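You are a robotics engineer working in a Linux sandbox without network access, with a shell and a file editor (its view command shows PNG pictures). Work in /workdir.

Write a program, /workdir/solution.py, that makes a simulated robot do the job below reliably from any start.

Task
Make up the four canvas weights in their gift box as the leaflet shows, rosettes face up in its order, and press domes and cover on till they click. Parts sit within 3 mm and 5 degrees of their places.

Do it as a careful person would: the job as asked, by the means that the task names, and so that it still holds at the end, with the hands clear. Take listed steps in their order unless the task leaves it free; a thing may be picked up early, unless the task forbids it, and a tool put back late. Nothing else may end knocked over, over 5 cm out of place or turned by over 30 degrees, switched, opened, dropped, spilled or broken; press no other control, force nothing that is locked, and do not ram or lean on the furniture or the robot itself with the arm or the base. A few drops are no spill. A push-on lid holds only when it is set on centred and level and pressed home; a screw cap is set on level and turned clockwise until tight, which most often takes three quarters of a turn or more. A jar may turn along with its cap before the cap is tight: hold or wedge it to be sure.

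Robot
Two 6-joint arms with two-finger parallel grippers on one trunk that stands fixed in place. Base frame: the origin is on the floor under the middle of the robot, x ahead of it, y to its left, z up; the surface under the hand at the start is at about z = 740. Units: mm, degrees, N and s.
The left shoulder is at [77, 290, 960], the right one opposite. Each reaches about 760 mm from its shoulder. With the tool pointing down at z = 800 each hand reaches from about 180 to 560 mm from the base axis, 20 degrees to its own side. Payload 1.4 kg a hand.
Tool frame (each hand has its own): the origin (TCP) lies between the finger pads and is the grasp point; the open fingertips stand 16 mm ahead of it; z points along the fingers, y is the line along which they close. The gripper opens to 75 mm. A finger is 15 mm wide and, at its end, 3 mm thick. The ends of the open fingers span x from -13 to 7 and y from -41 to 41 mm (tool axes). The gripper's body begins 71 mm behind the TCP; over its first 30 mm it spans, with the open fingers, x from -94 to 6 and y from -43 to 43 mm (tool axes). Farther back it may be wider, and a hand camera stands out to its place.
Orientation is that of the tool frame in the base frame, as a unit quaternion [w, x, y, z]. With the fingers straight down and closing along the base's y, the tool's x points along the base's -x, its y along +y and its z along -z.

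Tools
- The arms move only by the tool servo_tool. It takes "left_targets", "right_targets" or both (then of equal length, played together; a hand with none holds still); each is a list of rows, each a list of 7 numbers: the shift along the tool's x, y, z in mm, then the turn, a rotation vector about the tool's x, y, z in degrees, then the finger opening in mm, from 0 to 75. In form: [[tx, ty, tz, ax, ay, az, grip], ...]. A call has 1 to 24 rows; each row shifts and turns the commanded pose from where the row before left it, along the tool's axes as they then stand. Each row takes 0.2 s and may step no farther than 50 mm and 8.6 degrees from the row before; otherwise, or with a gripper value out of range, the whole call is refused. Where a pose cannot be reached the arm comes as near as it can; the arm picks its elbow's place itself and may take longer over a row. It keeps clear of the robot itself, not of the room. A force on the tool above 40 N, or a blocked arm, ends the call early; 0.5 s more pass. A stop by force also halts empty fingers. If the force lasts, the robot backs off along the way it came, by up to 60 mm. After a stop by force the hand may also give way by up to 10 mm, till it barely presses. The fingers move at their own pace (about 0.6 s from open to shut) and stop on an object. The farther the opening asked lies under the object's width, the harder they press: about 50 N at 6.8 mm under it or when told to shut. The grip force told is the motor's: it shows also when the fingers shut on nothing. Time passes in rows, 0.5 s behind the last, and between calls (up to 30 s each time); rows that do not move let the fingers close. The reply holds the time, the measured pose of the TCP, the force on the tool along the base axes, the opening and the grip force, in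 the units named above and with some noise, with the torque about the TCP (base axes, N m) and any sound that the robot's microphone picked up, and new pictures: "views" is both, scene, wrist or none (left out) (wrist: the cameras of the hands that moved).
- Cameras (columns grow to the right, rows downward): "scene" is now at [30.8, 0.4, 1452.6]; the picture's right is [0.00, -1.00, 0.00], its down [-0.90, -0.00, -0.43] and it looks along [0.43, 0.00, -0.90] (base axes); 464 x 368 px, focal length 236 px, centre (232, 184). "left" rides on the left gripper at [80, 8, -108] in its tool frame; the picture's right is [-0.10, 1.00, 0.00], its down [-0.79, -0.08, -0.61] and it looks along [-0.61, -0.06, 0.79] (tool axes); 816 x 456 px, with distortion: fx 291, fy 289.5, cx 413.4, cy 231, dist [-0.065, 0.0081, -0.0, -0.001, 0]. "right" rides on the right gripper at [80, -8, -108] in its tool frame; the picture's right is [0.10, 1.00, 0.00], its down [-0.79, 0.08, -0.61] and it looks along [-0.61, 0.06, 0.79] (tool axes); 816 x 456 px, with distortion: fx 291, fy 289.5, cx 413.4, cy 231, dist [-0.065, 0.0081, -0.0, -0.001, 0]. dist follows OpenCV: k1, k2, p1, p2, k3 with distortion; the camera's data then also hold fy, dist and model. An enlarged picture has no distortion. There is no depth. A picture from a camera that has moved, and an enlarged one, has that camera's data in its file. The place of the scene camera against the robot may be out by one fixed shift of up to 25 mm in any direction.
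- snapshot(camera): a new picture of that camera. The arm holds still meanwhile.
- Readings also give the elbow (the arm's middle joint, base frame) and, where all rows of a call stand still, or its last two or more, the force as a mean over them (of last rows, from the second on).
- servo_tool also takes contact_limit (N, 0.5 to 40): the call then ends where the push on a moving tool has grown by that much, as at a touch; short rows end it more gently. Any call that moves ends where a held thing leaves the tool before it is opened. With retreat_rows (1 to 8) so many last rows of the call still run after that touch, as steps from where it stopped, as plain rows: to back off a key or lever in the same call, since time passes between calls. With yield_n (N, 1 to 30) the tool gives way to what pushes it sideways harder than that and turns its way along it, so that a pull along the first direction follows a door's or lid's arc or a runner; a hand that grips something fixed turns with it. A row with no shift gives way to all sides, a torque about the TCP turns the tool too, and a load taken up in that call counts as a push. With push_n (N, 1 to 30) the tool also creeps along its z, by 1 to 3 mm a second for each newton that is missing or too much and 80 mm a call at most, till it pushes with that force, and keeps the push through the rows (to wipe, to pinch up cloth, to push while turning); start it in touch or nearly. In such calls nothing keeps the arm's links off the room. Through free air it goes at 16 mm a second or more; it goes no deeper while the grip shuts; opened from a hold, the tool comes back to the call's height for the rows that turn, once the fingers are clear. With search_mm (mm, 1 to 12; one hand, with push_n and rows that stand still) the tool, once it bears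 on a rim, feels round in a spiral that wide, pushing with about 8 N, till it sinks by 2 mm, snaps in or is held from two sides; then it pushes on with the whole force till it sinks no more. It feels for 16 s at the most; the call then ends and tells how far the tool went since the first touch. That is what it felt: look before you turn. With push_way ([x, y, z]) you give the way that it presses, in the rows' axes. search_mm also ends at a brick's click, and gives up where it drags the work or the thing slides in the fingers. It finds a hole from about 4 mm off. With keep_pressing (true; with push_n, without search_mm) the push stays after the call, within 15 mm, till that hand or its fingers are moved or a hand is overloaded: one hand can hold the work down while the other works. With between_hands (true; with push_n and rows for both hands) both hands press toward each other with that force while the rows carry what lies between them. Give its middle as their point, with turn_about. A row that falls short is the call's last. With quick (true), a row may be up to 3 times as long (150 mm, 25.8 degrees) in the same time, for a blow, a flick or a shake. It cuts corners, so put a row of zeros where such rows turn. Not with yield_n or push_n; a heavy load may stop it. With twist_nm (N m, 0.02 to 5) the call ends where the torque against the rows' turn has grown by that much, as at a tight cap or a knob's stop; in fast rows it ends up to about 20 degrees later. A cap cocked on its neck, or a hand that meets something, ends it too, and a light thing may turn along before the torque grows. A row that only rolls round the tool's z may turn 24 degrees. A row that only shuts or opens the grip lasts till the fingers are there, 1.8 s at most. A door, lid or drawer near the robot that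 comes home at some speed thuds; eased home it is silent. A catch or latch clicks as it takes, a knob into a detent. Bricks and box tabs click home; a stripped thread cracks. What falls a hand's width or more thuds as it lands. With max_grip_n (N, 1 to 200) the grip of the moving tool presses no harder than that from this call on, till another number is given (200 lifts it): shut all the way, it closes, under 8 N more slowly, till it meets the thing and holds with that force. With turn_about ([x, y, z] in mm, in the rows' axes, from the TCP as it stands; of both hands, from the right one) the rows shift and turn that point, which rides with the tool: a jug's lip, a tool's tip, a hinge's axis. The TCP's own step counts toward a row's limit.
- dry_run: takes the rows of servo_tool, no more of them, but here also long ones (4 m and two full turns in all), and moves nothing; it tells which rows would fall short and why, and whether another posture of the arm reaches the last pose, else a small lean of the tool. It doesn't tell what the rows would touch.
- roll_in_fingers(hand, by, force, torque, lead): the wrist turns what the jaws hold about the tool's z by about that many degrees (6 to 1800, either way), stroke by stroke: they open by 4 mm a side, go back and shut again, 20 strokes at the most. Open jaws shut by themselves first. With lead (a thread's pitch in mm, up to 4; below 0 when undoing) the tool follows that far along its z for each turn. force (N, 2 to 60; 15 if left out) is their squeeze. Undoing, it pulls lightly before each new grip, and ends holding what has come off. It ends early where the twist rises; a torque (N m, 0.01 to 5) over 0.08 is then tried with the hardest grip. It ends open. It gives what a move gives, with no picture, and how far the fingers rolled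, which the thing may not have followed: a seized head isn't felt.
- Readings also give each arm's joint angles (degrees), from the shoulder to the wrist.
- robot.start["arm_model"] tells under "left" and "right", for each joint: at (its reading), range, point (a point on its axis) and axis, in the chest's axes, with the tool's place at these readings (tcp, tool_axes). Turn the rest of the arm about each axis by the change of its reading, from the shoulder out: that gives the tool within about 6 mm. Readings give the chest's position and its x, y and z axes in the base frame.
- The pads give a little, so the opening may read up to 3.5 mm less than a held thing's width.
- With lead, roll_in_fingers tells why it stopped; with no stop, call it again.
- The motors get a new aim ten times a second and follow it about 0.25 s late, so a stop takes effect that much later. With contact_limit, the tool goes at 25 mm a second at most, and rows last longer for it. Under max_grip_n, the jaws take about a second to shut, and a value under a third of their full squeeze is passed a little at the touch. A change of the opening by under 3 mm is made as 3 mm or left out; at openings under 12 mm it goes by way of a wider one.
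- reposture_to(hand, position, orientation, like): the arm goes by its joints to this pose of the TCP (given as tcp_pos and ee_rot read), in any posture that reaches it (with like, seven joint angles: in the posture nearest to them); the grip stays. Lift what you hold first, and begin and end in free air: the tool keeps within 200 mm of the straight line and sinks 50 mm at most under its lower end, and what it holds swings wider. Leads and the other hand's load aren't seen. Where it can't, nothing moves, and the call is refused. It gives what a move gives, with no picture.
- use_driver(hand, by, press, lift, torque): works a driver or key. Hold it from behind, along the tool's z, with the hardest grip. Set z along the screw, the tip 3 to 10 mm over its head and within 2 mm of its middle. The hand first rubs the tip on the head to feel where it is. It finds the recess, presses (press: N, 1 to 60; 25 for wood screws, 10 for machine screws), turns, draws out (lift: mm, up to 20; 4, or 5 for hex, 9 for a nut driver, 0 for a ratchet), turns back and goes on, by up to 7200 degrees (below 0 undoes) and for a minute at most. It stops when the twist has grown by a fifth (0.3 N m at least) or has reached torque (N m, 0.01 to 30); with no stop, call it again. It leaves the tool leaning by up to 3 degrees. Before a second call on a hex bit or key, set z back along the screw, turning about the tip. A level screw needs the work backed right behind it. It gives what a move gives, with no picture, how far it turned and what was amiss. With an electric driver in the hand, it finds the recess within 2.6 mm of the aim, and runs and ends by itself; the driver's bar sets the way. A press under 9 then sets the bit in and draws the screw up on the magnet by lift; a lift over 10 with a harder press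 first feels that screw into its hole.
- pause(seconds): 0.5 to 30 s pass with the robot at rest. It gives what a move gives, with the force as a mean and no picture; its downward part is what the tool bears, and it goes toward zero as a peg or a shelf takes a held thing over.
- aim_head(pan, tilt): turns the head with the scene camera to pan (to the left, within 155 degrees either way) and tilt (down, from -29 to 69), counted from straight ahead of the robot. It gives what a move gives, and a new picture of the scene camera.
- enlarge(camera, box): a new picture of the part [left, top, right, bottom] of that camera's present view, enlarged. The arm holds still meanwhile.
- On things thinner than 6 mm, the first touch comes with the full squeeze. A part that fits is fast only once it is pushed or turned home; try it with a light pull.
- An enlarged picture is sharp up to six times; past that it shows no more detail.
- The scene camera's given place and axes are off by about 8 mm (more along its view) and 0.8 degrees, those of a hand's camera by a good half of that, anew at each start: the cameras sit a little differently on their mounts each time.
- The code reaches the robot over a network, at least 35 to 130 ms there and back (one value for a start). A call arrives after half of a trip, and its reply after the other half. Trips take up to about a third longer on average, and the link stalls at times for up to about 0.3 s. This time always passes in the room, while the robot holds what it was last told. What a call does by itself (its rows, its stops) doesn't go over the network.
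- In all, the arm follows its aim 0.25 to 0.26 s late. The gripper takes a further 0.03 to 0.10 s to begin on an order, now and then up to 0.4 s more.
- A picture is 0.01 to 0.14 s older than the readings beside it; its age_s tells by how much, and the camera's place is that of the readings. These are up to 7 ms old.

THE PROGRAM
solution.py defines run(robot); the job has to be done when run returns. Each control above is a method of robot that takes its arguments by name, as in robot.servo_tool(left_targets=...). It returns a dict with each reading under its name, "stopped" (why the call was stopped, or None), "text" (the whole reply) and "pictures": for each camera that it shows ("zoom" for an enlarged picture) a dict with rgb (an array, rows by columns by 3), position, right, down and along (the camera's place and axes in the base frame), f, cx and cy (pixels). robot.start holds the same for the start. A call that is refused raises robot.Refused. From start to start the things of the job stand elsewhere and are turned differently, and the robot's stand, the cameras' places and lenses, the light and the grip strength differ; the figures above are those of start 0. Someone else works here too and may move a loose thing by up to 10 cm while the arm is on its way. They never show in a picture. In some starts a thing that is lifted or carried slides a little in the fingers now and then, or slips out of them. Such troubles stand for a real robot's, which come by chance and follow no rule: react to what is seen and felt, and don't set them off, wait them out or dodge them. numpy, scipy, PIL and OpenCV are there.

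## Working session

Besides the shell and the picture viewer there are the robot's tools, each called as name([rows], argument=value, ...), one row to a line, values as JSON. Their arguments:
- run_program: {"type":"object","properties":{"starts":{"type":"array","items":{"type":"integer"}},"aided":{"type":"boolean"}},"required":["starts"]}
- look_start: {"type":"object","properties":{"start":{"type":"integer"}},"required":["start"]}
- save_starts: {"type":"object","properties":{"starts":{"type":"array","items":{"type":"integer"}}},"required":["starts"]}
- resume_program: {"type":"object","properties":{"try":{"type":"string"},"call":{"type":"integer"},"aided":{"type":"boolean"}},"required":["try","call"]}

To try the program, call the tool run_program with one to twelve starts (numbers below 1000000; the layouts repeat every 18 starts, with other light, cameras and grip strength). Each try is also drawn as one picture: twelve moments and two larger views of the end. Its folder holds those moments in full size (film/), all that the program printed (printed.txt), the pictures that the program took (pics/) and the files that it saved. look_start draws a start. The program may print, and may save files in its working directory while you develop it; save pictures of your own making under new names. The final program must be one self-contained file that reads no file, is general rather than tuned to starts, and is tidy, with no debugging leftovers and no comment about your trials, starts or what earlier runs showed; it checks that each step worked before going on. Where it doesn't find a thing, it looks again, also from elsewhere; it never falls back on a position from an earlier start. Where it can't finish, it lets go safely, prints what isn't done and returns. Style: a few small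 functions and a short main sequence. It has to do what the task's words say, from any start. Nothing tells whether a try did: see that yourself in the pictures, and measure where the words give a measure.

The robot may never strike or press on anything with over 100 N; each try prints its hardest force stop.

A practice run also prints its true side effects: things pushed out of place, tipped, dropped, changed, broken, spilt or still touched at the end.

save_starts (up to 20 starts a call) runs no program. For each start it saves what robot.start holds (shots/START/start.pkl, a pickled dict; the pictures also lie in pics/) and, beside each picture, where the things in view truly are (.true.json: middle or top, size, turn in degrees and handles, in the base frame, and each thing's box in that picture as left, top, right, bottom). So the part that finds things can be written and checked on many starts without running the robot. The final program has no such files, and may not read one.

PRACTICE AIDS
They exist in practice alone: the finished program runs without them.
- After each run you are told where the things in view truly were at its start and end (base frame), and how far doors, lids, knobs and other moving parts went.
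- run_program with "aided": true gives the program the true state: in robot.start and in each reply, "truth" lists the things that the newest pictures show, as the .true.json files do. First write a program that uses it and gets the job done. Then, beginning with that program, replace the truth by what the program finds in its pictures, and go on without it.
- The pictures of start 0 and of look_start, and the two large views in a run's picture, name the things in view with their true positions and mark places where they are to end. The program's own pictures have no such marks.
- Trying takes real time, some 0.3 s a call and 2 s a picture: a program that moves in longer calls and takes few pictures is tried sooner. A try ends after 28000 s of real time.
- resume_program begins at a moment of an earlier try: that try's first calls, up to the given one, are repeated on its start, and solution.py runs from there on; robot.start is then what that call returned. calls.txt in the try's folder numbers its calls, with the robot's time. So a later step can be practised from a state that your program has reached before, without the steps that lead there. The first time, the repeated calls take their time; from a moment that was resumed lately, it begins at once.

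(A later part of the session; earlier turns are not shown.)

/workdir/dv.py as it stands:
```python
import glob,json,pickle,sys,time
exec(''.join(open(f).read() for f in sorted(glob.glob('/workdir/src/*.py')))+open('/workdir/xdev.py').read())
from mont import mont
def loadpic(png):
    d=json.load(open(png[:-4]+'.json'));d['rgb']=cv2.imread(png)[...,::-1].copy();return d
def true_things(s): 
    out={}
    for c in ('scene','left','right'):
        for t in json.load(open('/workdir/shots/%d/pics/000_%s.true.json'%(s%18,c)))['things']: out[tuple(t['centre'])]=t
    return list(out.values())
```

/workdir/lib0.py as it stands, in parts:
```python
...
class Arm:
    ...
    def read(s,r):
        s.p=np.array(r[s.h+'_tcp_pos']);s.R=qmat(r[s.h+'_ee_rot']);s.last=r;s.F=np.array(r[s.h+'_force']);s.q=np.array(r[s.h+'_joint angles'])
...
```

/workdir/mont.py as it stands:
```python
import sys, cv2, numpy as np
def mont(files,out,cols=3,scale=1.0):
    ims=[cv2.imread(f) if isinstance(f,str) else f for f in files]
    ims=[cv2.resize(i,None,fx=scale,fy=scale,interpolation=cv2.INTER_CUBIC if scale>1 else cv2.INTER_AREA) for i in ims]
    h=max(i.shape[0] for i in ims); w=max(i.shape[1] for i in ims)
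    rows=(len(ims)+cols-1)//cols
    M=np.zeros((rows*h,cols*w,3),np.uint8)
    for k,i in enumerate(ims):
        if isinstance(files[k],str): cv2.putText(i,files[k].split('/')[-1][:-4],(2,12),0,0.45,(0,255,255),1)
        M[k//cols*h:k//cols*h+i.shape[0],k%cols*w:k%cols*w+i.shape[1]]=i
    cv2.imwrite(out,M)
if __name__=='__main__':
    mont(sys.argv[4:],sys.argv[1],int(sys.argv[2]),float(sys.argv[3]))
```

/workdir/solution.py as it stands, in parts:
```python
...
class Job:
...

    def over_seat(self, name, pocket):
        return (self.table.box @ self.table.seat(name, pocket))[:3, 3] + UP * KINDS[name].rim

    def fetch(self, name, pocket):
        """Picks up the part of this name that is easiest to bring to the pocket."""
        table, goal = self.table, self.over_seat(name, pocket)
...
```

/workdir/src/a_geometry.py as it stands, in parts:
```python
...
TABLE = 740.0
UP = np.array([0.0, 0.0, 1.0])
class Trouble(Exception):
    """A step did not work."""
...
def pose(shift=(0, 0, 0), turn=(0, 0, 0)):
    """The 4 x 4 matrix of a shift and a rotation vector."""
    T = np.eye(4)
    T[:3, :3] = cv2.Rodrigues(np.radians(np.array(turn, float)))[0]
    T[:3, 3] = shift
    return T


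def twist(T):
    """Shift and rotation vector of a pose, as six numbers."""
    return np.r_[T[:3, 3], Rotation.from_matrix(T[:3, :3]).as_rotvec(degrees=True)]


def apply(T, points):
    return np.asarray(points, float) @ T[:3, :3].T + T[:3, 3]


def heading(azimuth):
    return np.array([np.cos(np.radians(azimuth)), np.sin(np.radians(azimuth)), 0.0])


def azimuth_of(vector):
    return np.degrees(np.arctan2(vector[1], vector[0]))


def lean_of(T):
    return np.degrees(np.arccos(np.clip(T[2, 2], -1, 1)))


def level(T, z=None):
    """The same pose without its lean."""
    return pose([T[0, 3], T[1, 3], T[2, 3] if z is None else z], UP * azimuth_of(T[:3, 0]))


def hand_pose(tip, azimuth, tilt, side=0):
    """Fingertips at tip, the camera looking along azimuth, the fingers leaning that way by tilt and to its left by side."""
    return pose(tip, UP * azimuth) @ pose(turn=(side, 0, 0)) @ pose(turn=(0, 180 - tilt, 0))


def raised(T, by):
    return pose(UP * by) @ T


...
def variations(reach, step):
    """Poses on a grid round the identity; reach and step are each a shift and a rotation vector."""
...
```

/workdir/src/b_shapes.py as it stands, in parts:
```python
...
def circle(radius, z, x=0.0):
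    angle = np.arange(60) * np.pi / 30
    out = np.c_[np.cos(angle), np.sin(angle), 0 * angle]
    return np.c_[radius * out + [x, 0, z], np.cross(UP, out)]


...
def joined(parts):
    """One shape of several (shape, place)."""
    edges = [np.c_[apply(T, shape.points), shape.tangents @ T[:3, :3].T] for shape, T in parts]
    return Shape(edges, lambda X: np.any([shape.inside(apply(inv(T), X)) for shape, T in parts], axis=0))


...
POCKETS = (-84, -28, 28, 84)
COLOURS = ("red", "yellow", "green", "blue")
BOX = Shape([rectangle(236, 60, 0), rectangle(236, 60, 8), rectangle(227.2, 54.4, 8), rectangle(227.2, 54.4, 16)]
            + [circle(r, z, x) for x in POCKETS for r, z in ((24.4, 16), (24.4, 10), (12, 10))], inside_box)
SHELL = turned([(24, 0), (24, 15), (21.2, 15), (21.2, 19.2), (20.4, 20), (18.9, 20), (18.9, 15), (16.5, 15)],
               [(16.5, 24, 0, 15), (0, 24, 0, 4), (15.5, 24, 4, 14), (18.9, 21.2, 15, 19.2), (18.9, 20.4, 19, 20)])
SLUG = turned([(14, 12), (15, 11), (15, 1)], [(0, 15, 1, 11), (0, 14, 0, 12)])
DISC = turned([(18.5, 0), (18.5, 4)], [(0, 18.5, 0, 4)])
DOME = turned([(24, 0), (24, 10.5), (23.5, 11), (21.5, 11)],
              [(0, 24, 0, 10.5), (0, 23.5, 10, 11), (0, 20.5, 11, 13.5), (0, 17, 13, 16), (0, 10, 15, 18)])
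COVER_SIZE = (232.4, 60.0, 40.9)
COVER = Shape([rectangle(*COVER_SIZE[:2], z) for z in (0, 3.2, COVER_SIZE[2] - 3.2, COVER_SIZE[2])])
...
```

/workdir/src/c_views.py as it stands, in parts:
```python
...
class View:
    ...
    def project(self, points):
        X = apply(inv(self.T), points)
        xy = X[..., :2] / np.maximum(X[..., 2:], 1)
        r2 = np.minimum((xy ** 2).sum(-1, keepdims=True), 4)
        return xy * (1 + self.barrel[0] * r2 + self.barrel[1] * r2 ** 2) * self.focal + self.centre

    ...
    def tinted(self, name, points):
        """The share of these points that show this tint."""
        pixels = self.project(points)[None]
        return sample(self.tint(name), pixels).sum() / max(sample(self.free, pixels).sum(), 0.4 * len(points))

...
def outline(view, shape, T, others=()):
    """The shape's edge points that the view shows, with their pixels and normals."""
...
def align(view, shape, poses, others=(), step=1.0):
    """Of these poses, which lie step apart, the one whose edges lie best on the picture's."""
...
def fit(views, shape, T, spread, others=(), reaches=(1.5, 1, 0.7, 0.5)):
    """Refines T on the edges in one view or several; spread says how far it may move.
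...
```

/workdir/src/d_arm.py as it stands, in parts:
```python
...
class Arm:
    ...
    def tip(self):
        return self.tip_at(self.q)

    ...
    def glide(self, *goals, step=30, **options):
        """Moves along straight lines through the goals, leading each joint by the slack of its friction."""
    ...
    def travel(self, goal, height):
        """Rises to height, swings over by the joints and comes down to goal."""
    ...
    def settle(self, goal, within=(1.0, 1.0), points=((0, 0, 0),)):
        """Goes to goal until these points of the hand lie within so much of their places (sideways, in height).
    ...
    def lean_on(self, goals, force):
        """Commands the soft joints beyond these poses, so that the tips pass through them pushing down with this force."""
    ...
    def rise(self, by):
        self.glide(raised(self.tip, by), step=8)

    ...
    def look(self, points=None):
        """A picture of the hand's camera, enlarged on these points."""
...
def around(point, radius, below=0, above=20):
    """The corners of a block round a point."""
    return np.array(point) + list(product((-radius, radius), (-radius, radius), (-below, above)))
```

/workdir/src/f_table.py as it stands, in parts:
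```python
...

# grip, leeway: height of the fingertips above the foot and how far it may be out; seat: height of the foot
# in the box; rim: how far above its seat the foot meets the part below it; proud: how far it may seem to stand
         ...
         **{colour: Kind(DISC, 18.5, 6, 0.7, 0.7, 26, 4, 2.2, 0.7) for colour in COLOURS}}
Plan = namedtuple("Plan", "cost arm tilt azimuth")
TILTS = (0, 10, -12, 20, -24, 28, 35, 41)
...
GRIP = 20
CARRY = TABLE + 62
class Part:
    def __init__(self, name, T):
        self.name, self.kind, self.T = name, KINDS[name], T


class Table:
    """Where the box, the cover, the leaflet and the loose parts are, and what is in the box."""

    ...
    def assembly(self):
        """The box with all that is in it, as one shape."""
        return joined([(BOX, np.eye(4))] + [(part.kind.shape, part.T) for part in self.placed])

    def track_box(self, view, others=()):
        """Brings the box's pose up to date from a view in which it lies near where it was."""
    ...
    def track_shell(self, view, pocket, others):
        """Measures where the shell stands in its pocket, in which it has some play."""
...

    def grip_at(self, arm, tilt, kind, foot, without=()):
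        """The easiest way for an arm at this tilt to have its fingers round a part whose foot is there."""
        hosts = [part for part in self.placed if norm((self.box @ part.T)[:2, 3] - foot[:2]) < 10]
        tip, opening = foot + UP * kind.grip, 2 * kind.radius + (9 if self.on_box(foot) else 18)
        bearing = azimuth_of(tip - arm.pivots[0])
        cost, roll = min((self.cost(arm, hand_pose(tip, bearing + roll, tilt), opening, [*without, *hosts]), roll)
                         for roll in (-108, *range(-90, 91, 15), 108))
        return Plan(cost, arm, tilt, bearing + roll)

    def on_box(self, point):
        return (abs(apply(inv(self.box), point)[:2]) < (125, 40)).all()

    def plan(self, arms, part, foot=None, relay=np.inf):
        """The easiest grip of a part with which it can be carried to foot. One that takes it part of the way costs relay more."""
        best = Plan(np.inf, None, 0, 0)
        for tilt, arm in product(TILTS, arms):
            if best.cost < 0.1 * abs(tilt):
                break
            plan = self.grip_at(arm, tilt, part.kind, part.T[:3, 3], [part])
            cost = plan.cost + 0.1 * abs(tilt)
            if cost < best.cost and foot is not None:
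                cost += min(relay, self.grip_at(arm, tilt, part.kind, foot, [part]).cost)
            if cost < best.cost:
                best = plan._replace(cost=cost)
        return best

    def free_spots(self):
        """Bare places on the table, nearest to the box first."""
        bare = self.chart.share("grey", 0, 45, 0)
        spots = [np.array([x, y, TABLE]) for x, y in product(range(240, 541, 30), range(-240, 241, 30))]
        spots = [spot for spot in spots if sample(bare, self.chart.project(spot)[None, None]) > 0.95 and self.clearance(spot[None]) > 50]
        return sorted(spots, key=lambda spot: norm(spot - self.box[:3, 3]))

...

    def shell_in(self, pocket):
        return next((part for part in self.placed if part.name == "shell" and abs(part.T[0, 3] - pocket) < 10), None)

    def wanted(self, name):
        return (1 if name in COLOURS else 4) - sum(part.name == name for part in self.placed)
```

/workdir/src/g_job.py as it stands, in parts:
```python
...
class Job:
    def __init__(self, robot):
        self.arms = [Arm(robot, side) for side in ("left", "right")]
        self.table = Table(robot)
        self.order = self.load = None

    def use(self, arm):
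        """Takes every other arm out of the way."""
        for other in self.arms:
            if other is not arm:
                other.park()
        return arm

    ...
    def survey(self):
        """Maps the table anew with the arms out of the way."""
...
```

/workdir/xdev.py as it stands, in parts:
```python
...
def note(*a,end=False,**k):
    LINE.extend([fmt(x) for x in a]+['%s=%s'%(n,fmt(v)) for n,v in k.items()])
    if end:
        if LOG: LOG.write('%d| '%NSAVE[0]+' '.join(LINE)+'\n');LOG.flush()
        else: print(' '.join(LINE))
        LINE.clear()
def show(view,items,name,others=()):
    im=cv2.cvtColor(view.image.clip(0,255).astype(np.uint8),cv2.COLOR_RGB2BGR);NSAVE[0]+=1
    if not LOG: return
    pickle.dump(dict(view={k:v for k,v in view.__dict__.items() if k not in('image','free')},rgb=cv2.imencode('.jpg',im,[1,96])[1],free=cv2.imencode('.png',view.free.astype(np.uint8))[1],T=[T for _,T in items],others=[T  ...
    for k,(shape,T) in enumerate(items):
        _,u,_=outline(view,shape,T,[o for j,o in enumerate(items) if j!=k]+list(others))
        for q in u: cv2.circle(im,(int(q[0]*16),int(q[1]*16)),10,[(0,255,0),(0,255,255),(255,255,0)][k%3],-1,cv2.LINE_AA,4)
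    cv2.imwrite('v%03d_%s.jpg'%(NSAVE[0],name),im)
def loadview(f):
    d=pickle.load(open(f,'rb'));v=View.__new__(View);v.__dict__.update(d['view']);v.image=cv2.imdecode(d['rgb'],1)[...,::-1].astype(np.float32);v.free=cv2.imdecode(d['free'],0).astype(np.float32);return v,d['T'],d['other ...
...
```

```bash
cd /workdir; cat >> src/g_job.py <<'E'
    def recover(self, trouble):
        """Frees the hand, unless it still carries something, and takes stock."""
        note("TROUBLE", trouble, end=True)  #D
        if self.load and not self.load.in_fingers():
            self.load = None
        for arm in self.arms:
            arm.shunned.append(arm.tip)
            if arm.opening == 0 and not (self.load and self.load.arm is arm):
                arm.grip(min(75, arm.width + 10))
        self.survey()

    def persist(self, what, step, *details):
        """Repeats a step until it reports that its part is home."""
        trouble = None
        for _ in range(12):
            try:
                if trouble:
                    self.recover(trouble)
                    trouble = None
                if step(self, *details):
                    return
            except (Trouble, self.table.robot.Refused) as error:
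                trouble = error
        raise Trouble(f"{what} does not get into its place" + (f" ({trouble})" if trouble else ""))

    def snaps(self):
        return sum(arm.snaps for arm in self.arms)

    def let_go(self):
        arm, self.load = self.load.arm, None
        arm.grip(min(75, arm.width + 10))
        arm.rise(25)
E
cat > src/h_load.py <<'E'


# ---------------------------------------------------------------- holding and pressing

class Load:
    """A round part between the fingers; held is its pose in the frame of the fingertips."""

    def __init__(self, arm, part):
        self.arm, self.part, self.tries = arm, part, 0
        T = inv(arm.tip) @ part.T
        self.held = pose(T[:3, 3] * (1, 0, 1), (0, np.degrees(np.arctan2(T[0, 2], T[2, 2])), 0))

    @property
    def T(self):
        return self.arm.tip @ self.held

    @property
    def tilt(self):
        """The tilt of the hand at which the part is level."""
        return np.degrees(np.arctan2(self.held[2, 0], -self.held[2, 2]))

    def hand(self, T):
        """The pose of the fingertips that puts the part at T."""
        return T @ inv(self.held)

    def overhang(self):
        """How far the fingertips reach below the part's foot."""
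        return -apply(inv(self.held), [(-6, 0, 0), (6, 0, 0)])[:, 2].min()

    def shapes(self):
        return [(self.part.kind.shape, self.T)]

    def in_fingers(self):
        return abs(self.arm.width + 1 - 2 * self.part.kind.radius) < 3.5

    def check(self):
        if not self.in_fingers():
            raise Trouble(f"the {self.part.name} part is not in the fingers")

    def measure(self, view=None):
        """Measures how the part sits between the fingers."""
        self.check()
        shape = self.part.kind.shape
        view = view or self.arm.look(around(self.T[:3, 3], 40, 10, 25))
        best = (self.T, 0.0)
        for reach in ((0, 0, 0, 0, 0, 0), (3, 0, 4, 0, 6, 0), (14, 0, 14, 0, 42, 0)):
            if best[1] < (0.8 if reach[0] < 5 else 0.55):
                T = align(view, shape, self.T @ variations(reach, (1, 1, 1, 1, 3, 1)))
                best = max(best, fit(view, shape, T, (2, 0.4, 2, 0.4, 3, 0.01)), key=lambda found: found[1])
        note(held=twist(inv(self.T) @ best[0])[[0, 1, 2, 4]], sup=best[1])  #D
        if best[1] < 0.4:
            show(view, [(shape, best[0])], "lost")  #D
            raise Trouble(f"the {self.part.name} part cannot be made out in the fingers")
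        self.held = inv(self.arm.tip) @ best[0]


def touch(arm, goal):
    """Sets the fingertips lightly on something."""
    arm.grip(12)
    arm.settle(raised(goal, 6), (1.5, 2.5))
    arm.lean_on([raised(goal, 3), goal, goal], 4)


def rub(arm, goal, way):
    """Slides what lies under the fingertips along this way."""
    touch(arm, goal)
    arm.lean_on([pose(way * share) @ goal for share in (0.3, 0.6, 0.9, 1.2, 1.4, 1.4)], 4)
    note("rub", way, arm.tip[:3, 3] - goal[:3, 3], arm.force, end=True)  #D
    arm.rise(20)


def press_home(arm, goal):
    """Presses on a part harder and harder until it clicks."""
    snaps = arm.snaps
    touch(arm, goal)
    for force in range(8, 33, 3):
        if arm.snaps == snaps:
            arm.lean_on([goal] * 3, force)
            note(force, arm.force[2])  #D
    note(arm.tip[:3, 3] - goal[:3, 3], end=True)  #D
    arm.lean_on([goal] * 2, 2)
    arm.glide(raised(goal, 25), step=8)
    return arm.snaps > snaps
E
cat > src/i_round.py <<'E'


# ---------------------------------------------------------------- shells, slugs, discs and domes

def install(job, name, pocket):
    """One go at getting a round part into its place. True once it is seen to sit there."""
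    table = job.table
    if not job.load and table.missing(name):
        if confirm(job, name, pocket):
            table.placed.append(Part(name, table.seat(name, pocket)))
            return True
        if table.missing(name):
            job.survey()
    if not job.load:
        fetch(job, name, pocket)
    deliver(job, pocket)


def fetch(job, name, pocket):
    """Picks up a part of this name: one that has gone astray on the box, else the one that lies toward the pocket."""
    table, goal = job.table, job.table.over_seat(name, pocket)
    parts = sorted((part for part in table.loose if part.name == name), key=lambda part: part.T[1, 3])
    parts = [part for part in parts if table.on_box(part.T[:3, 3])] or parts
    if not parts:
        raise Trouble(f"no {name} part is in sight")
    rank = sum(table.over_seat(name, x)[1] < goal[1] for x in POCKETS if x > pocket)
    part = parts[min(rank, len(parts) - 1)]
    plan = table.plan(job.arms, part, goal, relay=15)
    note("==", name, pocket, plan.arm and plan.arm.side, plan.cost, plan.tilt, int(plan.azimuth), end=True)  #D
    if plan.arm is None:
        raise Trouble(f"the {name} part is out of reach")
    pick(job, plan, part)


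def locate(table, arm, part, reach):
    """Measures a loose part that lies within reach of where it is thought to be."""
    shape, others = part.kind.shape, [(table.assembly(), table.box)]
    view = arm.look(around(part.T[:3, 3], part.kind.radius + reach + 8))
    T = align(view, shape, part.T @ variations((reach, reach, min(reach, 4), 0, 0, 0), 1), others)
    lean = 3 if part.askew() else 0.3
    T, support = fit(view, shape, T, (3, 3, 1.5, lean, lean, 0.01), others)
    looks = likeness(view, part.name, T)
    note(loc=(T - part.T)[:3, 3], z=T[2, 3] - TABLE, sup=support, looks=looks); show(view, [(shape, T)], part.name, others)  #D
    if support + 0.2 * looks < 0.65:
        raise Trouble(f"the {part.name} part is not where it was")
    part.T = T if part.askew() else level(T)


def pick(job, plan, part):
    """Grips a part and lifts it."""
    table, arm, kind = job.table, job.use(plan.arm), part.kind

    def hand(height):
        return hand_pose(part.T[:3, 3] + UP * height, plan.azimuth, plan.tilt)
    on_box = table.on_box(part.T[:3, 3])
    floor = table.box[2, 3] + kind.floor if on_box else TABLE
    grip = max(kind.grip, floor + 0.5 + 5.5 * np.sin(np.radians(abs(plan.tilt))) - part.T[2, 3])
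    arm.opening = table.opening(kind, part.T[:3, 3])
    arm.travel(hand(kind.height + 20), CARRY)
    locate(table, arm, part, 5 if on_box else 18)
    arm.settle(hand(kind.height + 6), (3, 3))
    for _ in range(3):
        arm.settle(hand(grip), (1.5, kind.leeway))
        locate(table, arm, part, 3)
        miss = (arm.tip - hand(grip))[:3, 3]
        if norm(miss[:2]) < 2.5 and abs(miss[2]) < kind.leeway + 0.4:
            break
    if norm(miss[:2]) > 4 or abs(miss[2]) > kind.leeway + 1.2:
        raise Trouble(f"the fingers do not get round the {part.name} part")
    arm.grip(0, GRIP)
    note(miss=miss, after=(arm.tip - hand(grip))[:3, 3], w=arm.width, end=True)  #D
    load = Load(arm, part)
    load.check()
    job.load = load
    table.loose.remove(part)
    arm.glide(raised(hand(grip), 15), step=5)
    load.measure()


def deliver(job, pocket):
    """Lets the carried part into its seat, or sets it down where it can be gripped better."""
    load, table = job.load, job.table
    part, arm = load.part, job.use(load.arm)
    plan = table.grip_at(arm, load.tilt, part.kind, pose(table.over_seat(part.name, pocket)))
    load.tries += 1
    if plan.cost > 15 or load.tries > 2 or load.overhang() > 4:
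        return set_down(job, table.over_seat(part.name, pocket))

    def place(height):
        """The pose of the part in which neither it nor the fingertips come nearer than height to what is below them."""
        spare = max(0, part.kind.floor + load.overhang() - part.kind.seat - part.kind.rim)
        return pose(table.over_seat(part.name, pocket) + UP * (height + spare), UP * plan.azimuth)
    arm.travel(load.hand(place(18)), CARRY)
    for attempt in range(8):
        view = arm.look(around(place(0)[:3, 3], 50, 15, 25))
        load.measure(view)
        table.track_box(view, load.shapes())
        table.track_shell(view, pocket, load.shapes())
        miss = (load.T - place(1.8))[:3, 3]
        note(miss=miss, end=True); show(view, load.shapes() + [(table.assembly(), table.box)], "lower")  #D
        if norm(miss[:2]) < 0.8 + 0.1 * attempt and miss[2] < 1.5:
            return job.let_go()
        if not arm.settle(load.hand(place(1.8)), (0.7, 1.0), [load.held[:3, 3]]):
            note("BLOCKED")  #D
            arm.rise(7)
    raise Trouble(f"the {part.name} part does not come to rest over its seat")


def set_down(job, goal=None):
    """Puts the carried part on a bare place from which it can be brought to goal."""
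    load, table, options = job.load, job.table, []
    tilt = np.clip(load.tilt, min(TILTS), max(TILTS))
    for spot in table.free_spots():
        plan = table.grip_at(load.arm, tilt, load.part.kind, pose(spot))
        if plan.cost < np.inf:
            onward = 0 if goal is None else table.plan(job.arms, Part(load.part.name, pose(spot)), goal).cost
            options.append((plan.cost + min(onward, 50), *spot, plan.azimuth))
        if options and (min(options)[0] < 2 or len(options) > 10):
            break
    if not options:
        raise Trouble(f"there is no room to set the {load.part.name} part down")
    _, *spot, azimuth = min(options)
    note("== down", np.array(spot), min(options)[0], end=True)  #D
    hand = hand_pose(spot, azimuth, tilt)
    hand[:3, 3] += spot - (hand @ load.held)[:3, 3]
    lowest = apply(hand, [*apply(load.held, load.part.kind.shape.points), (-6, 0, 0), (6, 0, 0)])[:, 2].min()
    hand = raised(hand, TABLE + 1 - lowest)
    load.arm.travel(raised(hand, 12), CARRY)
    load.arm.settle(hand, (3, 1.2))
    load.check()
    table.loose.append(Part(load.part.name, pose(spot)))
    job.let_go()


def confirm(job, name, pocket):
    """Sees to it that a part lying at its seat sits home in it. False if there is none, or if it has to be gripped anew."""
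    table, kind = job.table, KINDS[name]
    plan = table.access(job.arms, Part(name, pose(table.over_seat(name, pocket))))
    arm = job.use(plan.arm)

    def hand(T, height=0):
        return hand_pose(apply(T, UP * kind.height) + UP * height, plan.azimuth, plan.tilt)
    for attempt in range(3):
        arm.opening = 75
        above = hand(table.box @ table.seat(name, pocket), 24)
        arm.travel(above, above[2, 3] if norm(arm.tip[:2, 3] - above[:2, 3]) < 20 else CARRY)
        T = inspect(table, arm, name, pocket)
        if T is None:
            return False
        seat = table.box @ table.seat(name, pocket)
        astray = inv(seat) @ T
        if norm(astray[:2, 3]) < 2.5 and astray[2, 3] < kind.proud and lean_of(astray) < 4.5:
            if name != "dome" or job.snaps() > job.heard or press_home(arm, hand(T)):
                return True
        elif attempt < 2 and norm(astray[:2, 3]) < 6:
            way = heading(azimuth_of((seat - T)[:3, 3]))
            rub(arm, pose(-19 * way * (name == "shell")) @ hand(T), way * (3 + norm(astray[:2, 3])))
        else:
            break
    table.loose.append(Part(name, T))
    return False


def inspect(table, arm, name, pocket):
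    """The pose of the part that lies in or by this seat, or None."""
    view = arm.look(around(table.over_seat(name, pocket), 50, 15, 25))
    table.track_box(view, [(KINDS[name].shape, table.box @ table.seat(name, pocket))])
    return part_at_seat(view, name, table.box @ table.seat(name, pocket), [(table.assembly(), table.box)])


def part_at_seat(view, name, seat, others):
    shape, rim = KINDS[name].shape, KINDS[name].rim
    best = (0.0, None)
    for reach, step, doubt in (((0,) * 6, 1, 0), ((8, 8, 0.6 * rim, 12, 12, 0), (1, 1, 0.2 * rim, 6, 6, 1), 0.07),
                               ((18, 18, 6, 32, 32, 0), (1.5, 1.5, 2, 8, 8, 1), 0.14)):
        if best[0] > 1.7 - 2 * doubt:
            break
        T = align(view, shape, raised(seat, 0.75 * rim * (doubt > 0)) @ variations(reach, step), others, np.min(step))
        if doubt:
            T = align(view, shape, T @ variations((2, 2, 2, 6, 6, 0), (0.7, 0.7, 1, 2, 2, 1)), others, 0.7)
        T, support = fit(view, shape, T, (2, 2, 2, 4, 4, 0.01), others)
        looks = likeness(view, name, T)
        note("RES", twist(inv(seat) @ T)[:5], support, looks)  #D
        if support + looks - doubt > best[0] and support > 0.45 and looks > 0.5:
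            best = (support + looks - doubt, T)
    note(end=True); show(view, [(shape, seat if best[1] is None else best[1]), others[0]], "res")  #D
    return best[1]


def likeness(view, name, T):
    """How much of a part's own colour the view shows where the part would be; a slug is known by what it hides."""
    tint, radius, z = {"shell": ("purple", 17, 20), "slug": ("purple", 13, 12), "dome": ("gold", 23.5, 10.5)}.get(name, (name, 17.3, 4))
    points = apply(T, circle(radius, z)[:, :3])
    if name == "dome":
        points = points[np.argsort(norm(points - view.T[:3, 3], axis=1))[:30]]
    return abs((name == "slug") - view.tinted(tint, points))
E
python3 - <<'E'
p='src/f_table.py';s=open(p).read()
a=s.index("# grip, leeway");b=s.index("Plan = namedtuple")
s=s[:a]+'''# grip, leeway: height of the fingertips above the foot and how far it may be out; seat: height of the foot in the box;
# rim: how far above its seat the foot meets the part below it; floor: where the fingertips would meet that part;
# proud: how far it may seem to stand above its seat when it is in; least: lowest score that counts as a find.
Kind = namedtuple("Kind", "shape radius height grip leeway seat rim floor proud least")
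KINDS = {"shell": Kind(SHELL, 24, 20, 8.5, 1.5, 10, 6, 16, 2, 0.75),
         "slug": Kind(SLUG, 15, 12, 7, 1.2, 14, 11, 30, 3, 0.25),
         **dict.fromkeys(COLOURS, Kind(DISC, 18.5, 6, 0.7, 0.7, 26, 4, 30, 2.2, 0.7)),
         "dome": Kind(DOME, 24, 18.5, 4.5, 1.2, 26, 4, 27, 3, 0.45),
         "cover": Kind(COVER, 30, COVER_SIZE[2], 45, 2, 8, 8, 16, 3.5, 0.33)}
'''+s[b:]
s=s.replace('''        self.name, self.kind, self.T = name, KINDS[name], T
''','''        self.name, self.kind, self.T = name, KINDS[name], T

    def askew(self):
        return lean_of(self.T) > 6
''')
a=s.index("    def grip_at(");b=s.index("    def on_box(")
s=s[:a]+'''    def opening(self, kind, foot):
        return min(75, 2 * kind.radius + (9 if self.on_box(foot) else 18))

    def grip_at(self, arm, tilt, kind, T, without=()):
        """The easiest way for an arm at this tilt to have its fingers round a part at T; if it leans, they close across the lean."""
        foot = T[:3, 3]
        hosts = [part for part in self.placed if norm((self.box @ part.T)[:2, 3] - foot[:2]) < 15]
        bearing = azimuth_of(foot - arm.pivots[0])
        rolls = (-108, *range(-90, 91, 15), 108)
        if lean_of(T) > 6:
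            rolls = [(azimuth_of(T[:3, 2]) - bearing + turn + 180) % 360 - 180 for turn in (-15, 0, 15, 165, 180, 195)]
        cost, roll = min((self.cost(arm, hand_pose(foot + UP * kind.grip, bearing + roll, tilt), self.opening(kind, foot),
                                    [*without, *hosts]), roll) for roll in rolls)
        return Plan(cost, arm, tilt, bearing + roll)

'''+s[b:]
s=s.replace("self.grip_at(arm, tilt, part.kind, part.T[:3, 3], [part])","self.grip_at(arm, tilt, part.kind, part.T, [part, part.name])")
s=s.replace("self.grip_at(arm, tilt, part.kind, foot, [part])","self.grip_at(arm, tilt, part.kind, pose(foot), [part])")
s=s.replace('''    def free_spots(''','''    def access(self, arms, part):
        """The easiest way to bring a hand over a part in the box; the hand that is there already is preferred."""
        arms = sorted(arms, key=lambda arm: norm(arm.tip[:3, 3] - self.box[:3, 3]))
        plan = self.plan(arms[:1], part)
        if plan.cost > 6:
            other = self.plan(arms[1:], part)
            plan = other if other.cost + 6 < plan.cost else plan
        if plan.arm is None:
            raise Trouble("the box is out of reach")
        return plan

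    def free_spots(''')
s=s.replace('''    def shell_in(''','''    def over_seat(self, name, pocket):
        """Where the foot of a part first meets its seat."""
        return (self.box @ self.seat(name, pocket))[:3, 3] + UP * KINDS[name].rim

    def shell_in(''')
s=s.rstrip()+'''

    def missing(self, name):
        return sum(part.name == name for part in self.loose) < self.wanted(name)
'''
open(p,'w').write(s)
p='src/g_job.py';s=open(p).read()
s=s.replace('''        trouble = None
        for _ in range(12):''','''        trouble, self.heard = None, self.snaps()
        for _ in range(12):''').replace("self.order = self.load = None","self.order = self.load = self.heard = None")
open(p,'w').write(s)
E
cat > m_ins.py <<'E'
from dv import *
cases=[(30,7,'slug'),(30,16,'slug'),(30,17,'slug'),(30,43,'blue'),(30,56,'yellow'),(30,62,'red'),(30,68,'dome'),(30,81,'dome'),(30,93,'dome'),(30,96,'dome'),(32,105,'dome'),(32,112,'dome'),(32,131,'dome'),(32,141,'dome'),(32,160,'dome'),(32,17,'shell'),(32,17,'slug'),(32,39,'blue'),(32,64,'dome')]
ims=[]
for r,n,name in cases:
    f='runs/%03d_start15/v%03d_res.pkl'%(r,n)
    try: v,Ts,_=loadview(f)
    except Exception as e: print('no',f);continue
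    box=Ts[1];K=KINDS[name];x=min(POCKETS,key=lambda x:abs(x-(inv(box)@Ts[0])[0,3]))
    asm=joined([(BOX,np.eye(4))]+[(SHELL,pose((p,0,10))) for p in POCKETS if name!='shell']);others=[(asm,box)]
    seat=box@pose((x,0,K.seat));t=time.time();note(r,n,name)
    T=part_at_seat(v,name,seat,others);print('    ->',None if T is None else twist(inv(seat)@T)[:5],'%.1fs'%(time.time()-t))
    if n>90 and T is not None:
        im=(255*(v.image[...,::-1]/255.)**.6).astype(np.uint8)
        for q in outline(v,K.shape,T,others)[1]: cv2.circle(im,(int(q[0]),int(q[1])),1,(0,255,0),-1)
        c=v.project(T[:3,3]).astype(int);x0,y0=np.clip(c-150,0,v.size-300);ims.append(im[y0:y0+300,x0:x0+300])
mont(ims,'/tmp/m.jpg',4)
E
python3 m_ins.py
```

```text
30 7 slug RES [-0.5 -0.0 0.8 -2.0 -1.7] 0.74 1.00
    -> [-0.5 -0.   0.8 -2.  -1.7] 0.1s
30 16 slug RES [-1.0 0.7 1.5 -2.0 4.1] 0.48 1.00 RES [-0.2 -1.0 4.3 -11.4 8.4] 0.76 1.00
    -> [ -0.2  -1.    4.3 -11.4   8.4] 0.8s
30 17 slug RES [0.7 0.1 0.6 -1.5 0.4] 0.67 1.00
    -> [ 0.7  0.1  0.6 -1.5  0.4] 0.1s
30 43 blue RES [-0.3 0.1 1.2 -0.9 -1.5] 0.94 1.00
    -> [-0.3  0.1  1.2 -0.9 -1.5] 0.1s
30 56 yellow RES [0.5 0.4 0.9 -1.4 0.6] 0.64 0.57 RES [-0.9 -3.0 2.7 -7.5 2.8] 0.81 0.99
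    -> [-0.9 -3.   2.7 -7.5  2.8] 0.8s
30 62 red RES [-1.0 -0.1 0.4 -0.7 -0.5] 0.71 0.64 RES [3.4 0.7 3.3 3.8 -8.6] 0.86 0.99
    -> [ 3.4  0.7  3.3  3.8 -8.6] 0.7s
30 68 dome RES [-0.6 -0.4 1.2 -0.2 -0.6] 0.79 0.94
    -> [-0.6 -0.4  1.2 -0.2 -0.6] 0.1s
30 81 dome RES [0.7 0.8 0.7 0.0 0.8] 0.79 0.97
    -> [0.7 0.8 0.7 0.  0.8] 0.1s
30 93 dome RES [-0.3 0.7 0.1 -0.5 0.9] 0.53 0.23 RES [2.6 1.2 1.0 -10.6 6.3] 0.51 0.29 RES [3.0 1.1 0.6 -11.4 6.3] 0.55 0.33
    -> None 4.4s
30 96 dome RES [-0.5 1.1 0.7 1.1 -0.8] 0.48 0.23 RES [1.6 1.3 0.4 -8.1 0.6] 0.54 0.10 RES [2.6 0.9 0.3 -11.6 5.9] 0.48 0.29
    -> None 4.2s
32 105 dome RES [0.2 -0.4 -1.1 0.2 0.9] 0.54 0.04 RES [-5.0 4.4 -1.1 -16.2 -17.5] 0.72 0.54 RES [-4.9 4.4 -1.1 -16.2 -18.0] 0.72 0.52
    -> [ -5.    4.4  -1.1 -16.2 -17.5] 4.5s
32 112 dome RES [-0.4 -0.3 0.1 -1.1 1.3] 0.47 0.07 RES [-5.5 4.4 -0.3 -16.0 -17.8] 0.71 0.29 RES [-5.3 4.5 -0.4 -15.8 -18.4] 0.72 0.25
    -> None 4.5s
32 131 dome RES [-0.2 -0.3 0.5 -0.9 0.4] 0.52 0.10 RES [-5.3 3.3 -0.2 -14.8 -18.8] 0.72 1.00
    -> [ -5.3   3.3  -0.2 -14.8 -18.8] 0.7s
32 141 dome RES [-0.2 -0.2 1.2 0.2 2.4] 0.43 0.00 RES [-3.1 1.4 0.1 -2.0 1.9] 0.42 0.03 RES [-5.6 3.7 0.0 -13.0 -14.8] 0.70 0.88
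    -> [ -5.6   3.7   0.  -13.  -14.8] 4.3s
32 160 dome RES [-0.0 -0.1 0.8 -2.1 -0.4] 0.46 0.11 RES [-4.5 3.8 0.2 -17.0 -17.9] 0.78 0.98
    -> [ -4.5   3.8   0.2 -17.  -17.9] 0.8s
32 17 shell RES [0.3 0.1 0.0 0.0 -0.1] 0.84 1.00
    -> [ 0.3  0.1  0.   0.  -0.1] 0.1s
32 17 slug RES [-0.4 0.8 1.6 -2.1 0.1] 0.62 0.00 RES [-1.3 2.7 5.5 -2.9 -8.8] 0.60 0.00 RES [-2.6 4.1 8.4 -4.3 -5.2] 0.52 0.00
    -> None 3.8s
32 39 blue RES [-1.0 0.2 2.0 -0.1 -0.1] 0.91 0.00 RES [0.0 -1.2 0.7 8.5 2.5] 0.49 0.00 RES [2.2 -3.4 -2.4 -36.0 -38.9] 0.58 0.00
    -> None 3.8s
32 64 dome RES [-0.3 -0.2 -1.5 -0.1 1.0] 0.52 0.00 RES [-4.1 1.9 -4.7 9.6 11.5] 0.52 0.00 RES [-2.9 1.3 -6.7 17.2 11.9] 0.47 0.00
    -> None 4.4s
```

View /tmp/m.jpg

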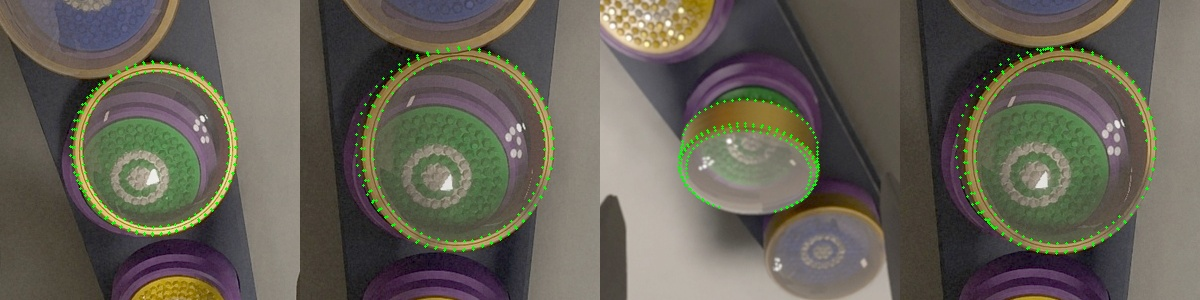

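```bash
cd /workdir && wc -l src/*.py && cat build.sh
```

```text
   81 src/a_geometry.py
   82 src/b_shapes.py
  150 src/c_views.py
  270 src/d_arm.py
   91 src/e_find.py
  208 src/f_table.py
  152 src/g_job.py
   83 src/h_load.py
  196 src/i_round.py
 1313 total
#!/bin/bash
cd /workdir; cat src/*.py "$@" > solution.py; python3 -c "import ast;ast.parse(open('/workdir/solution.py').read())"
```

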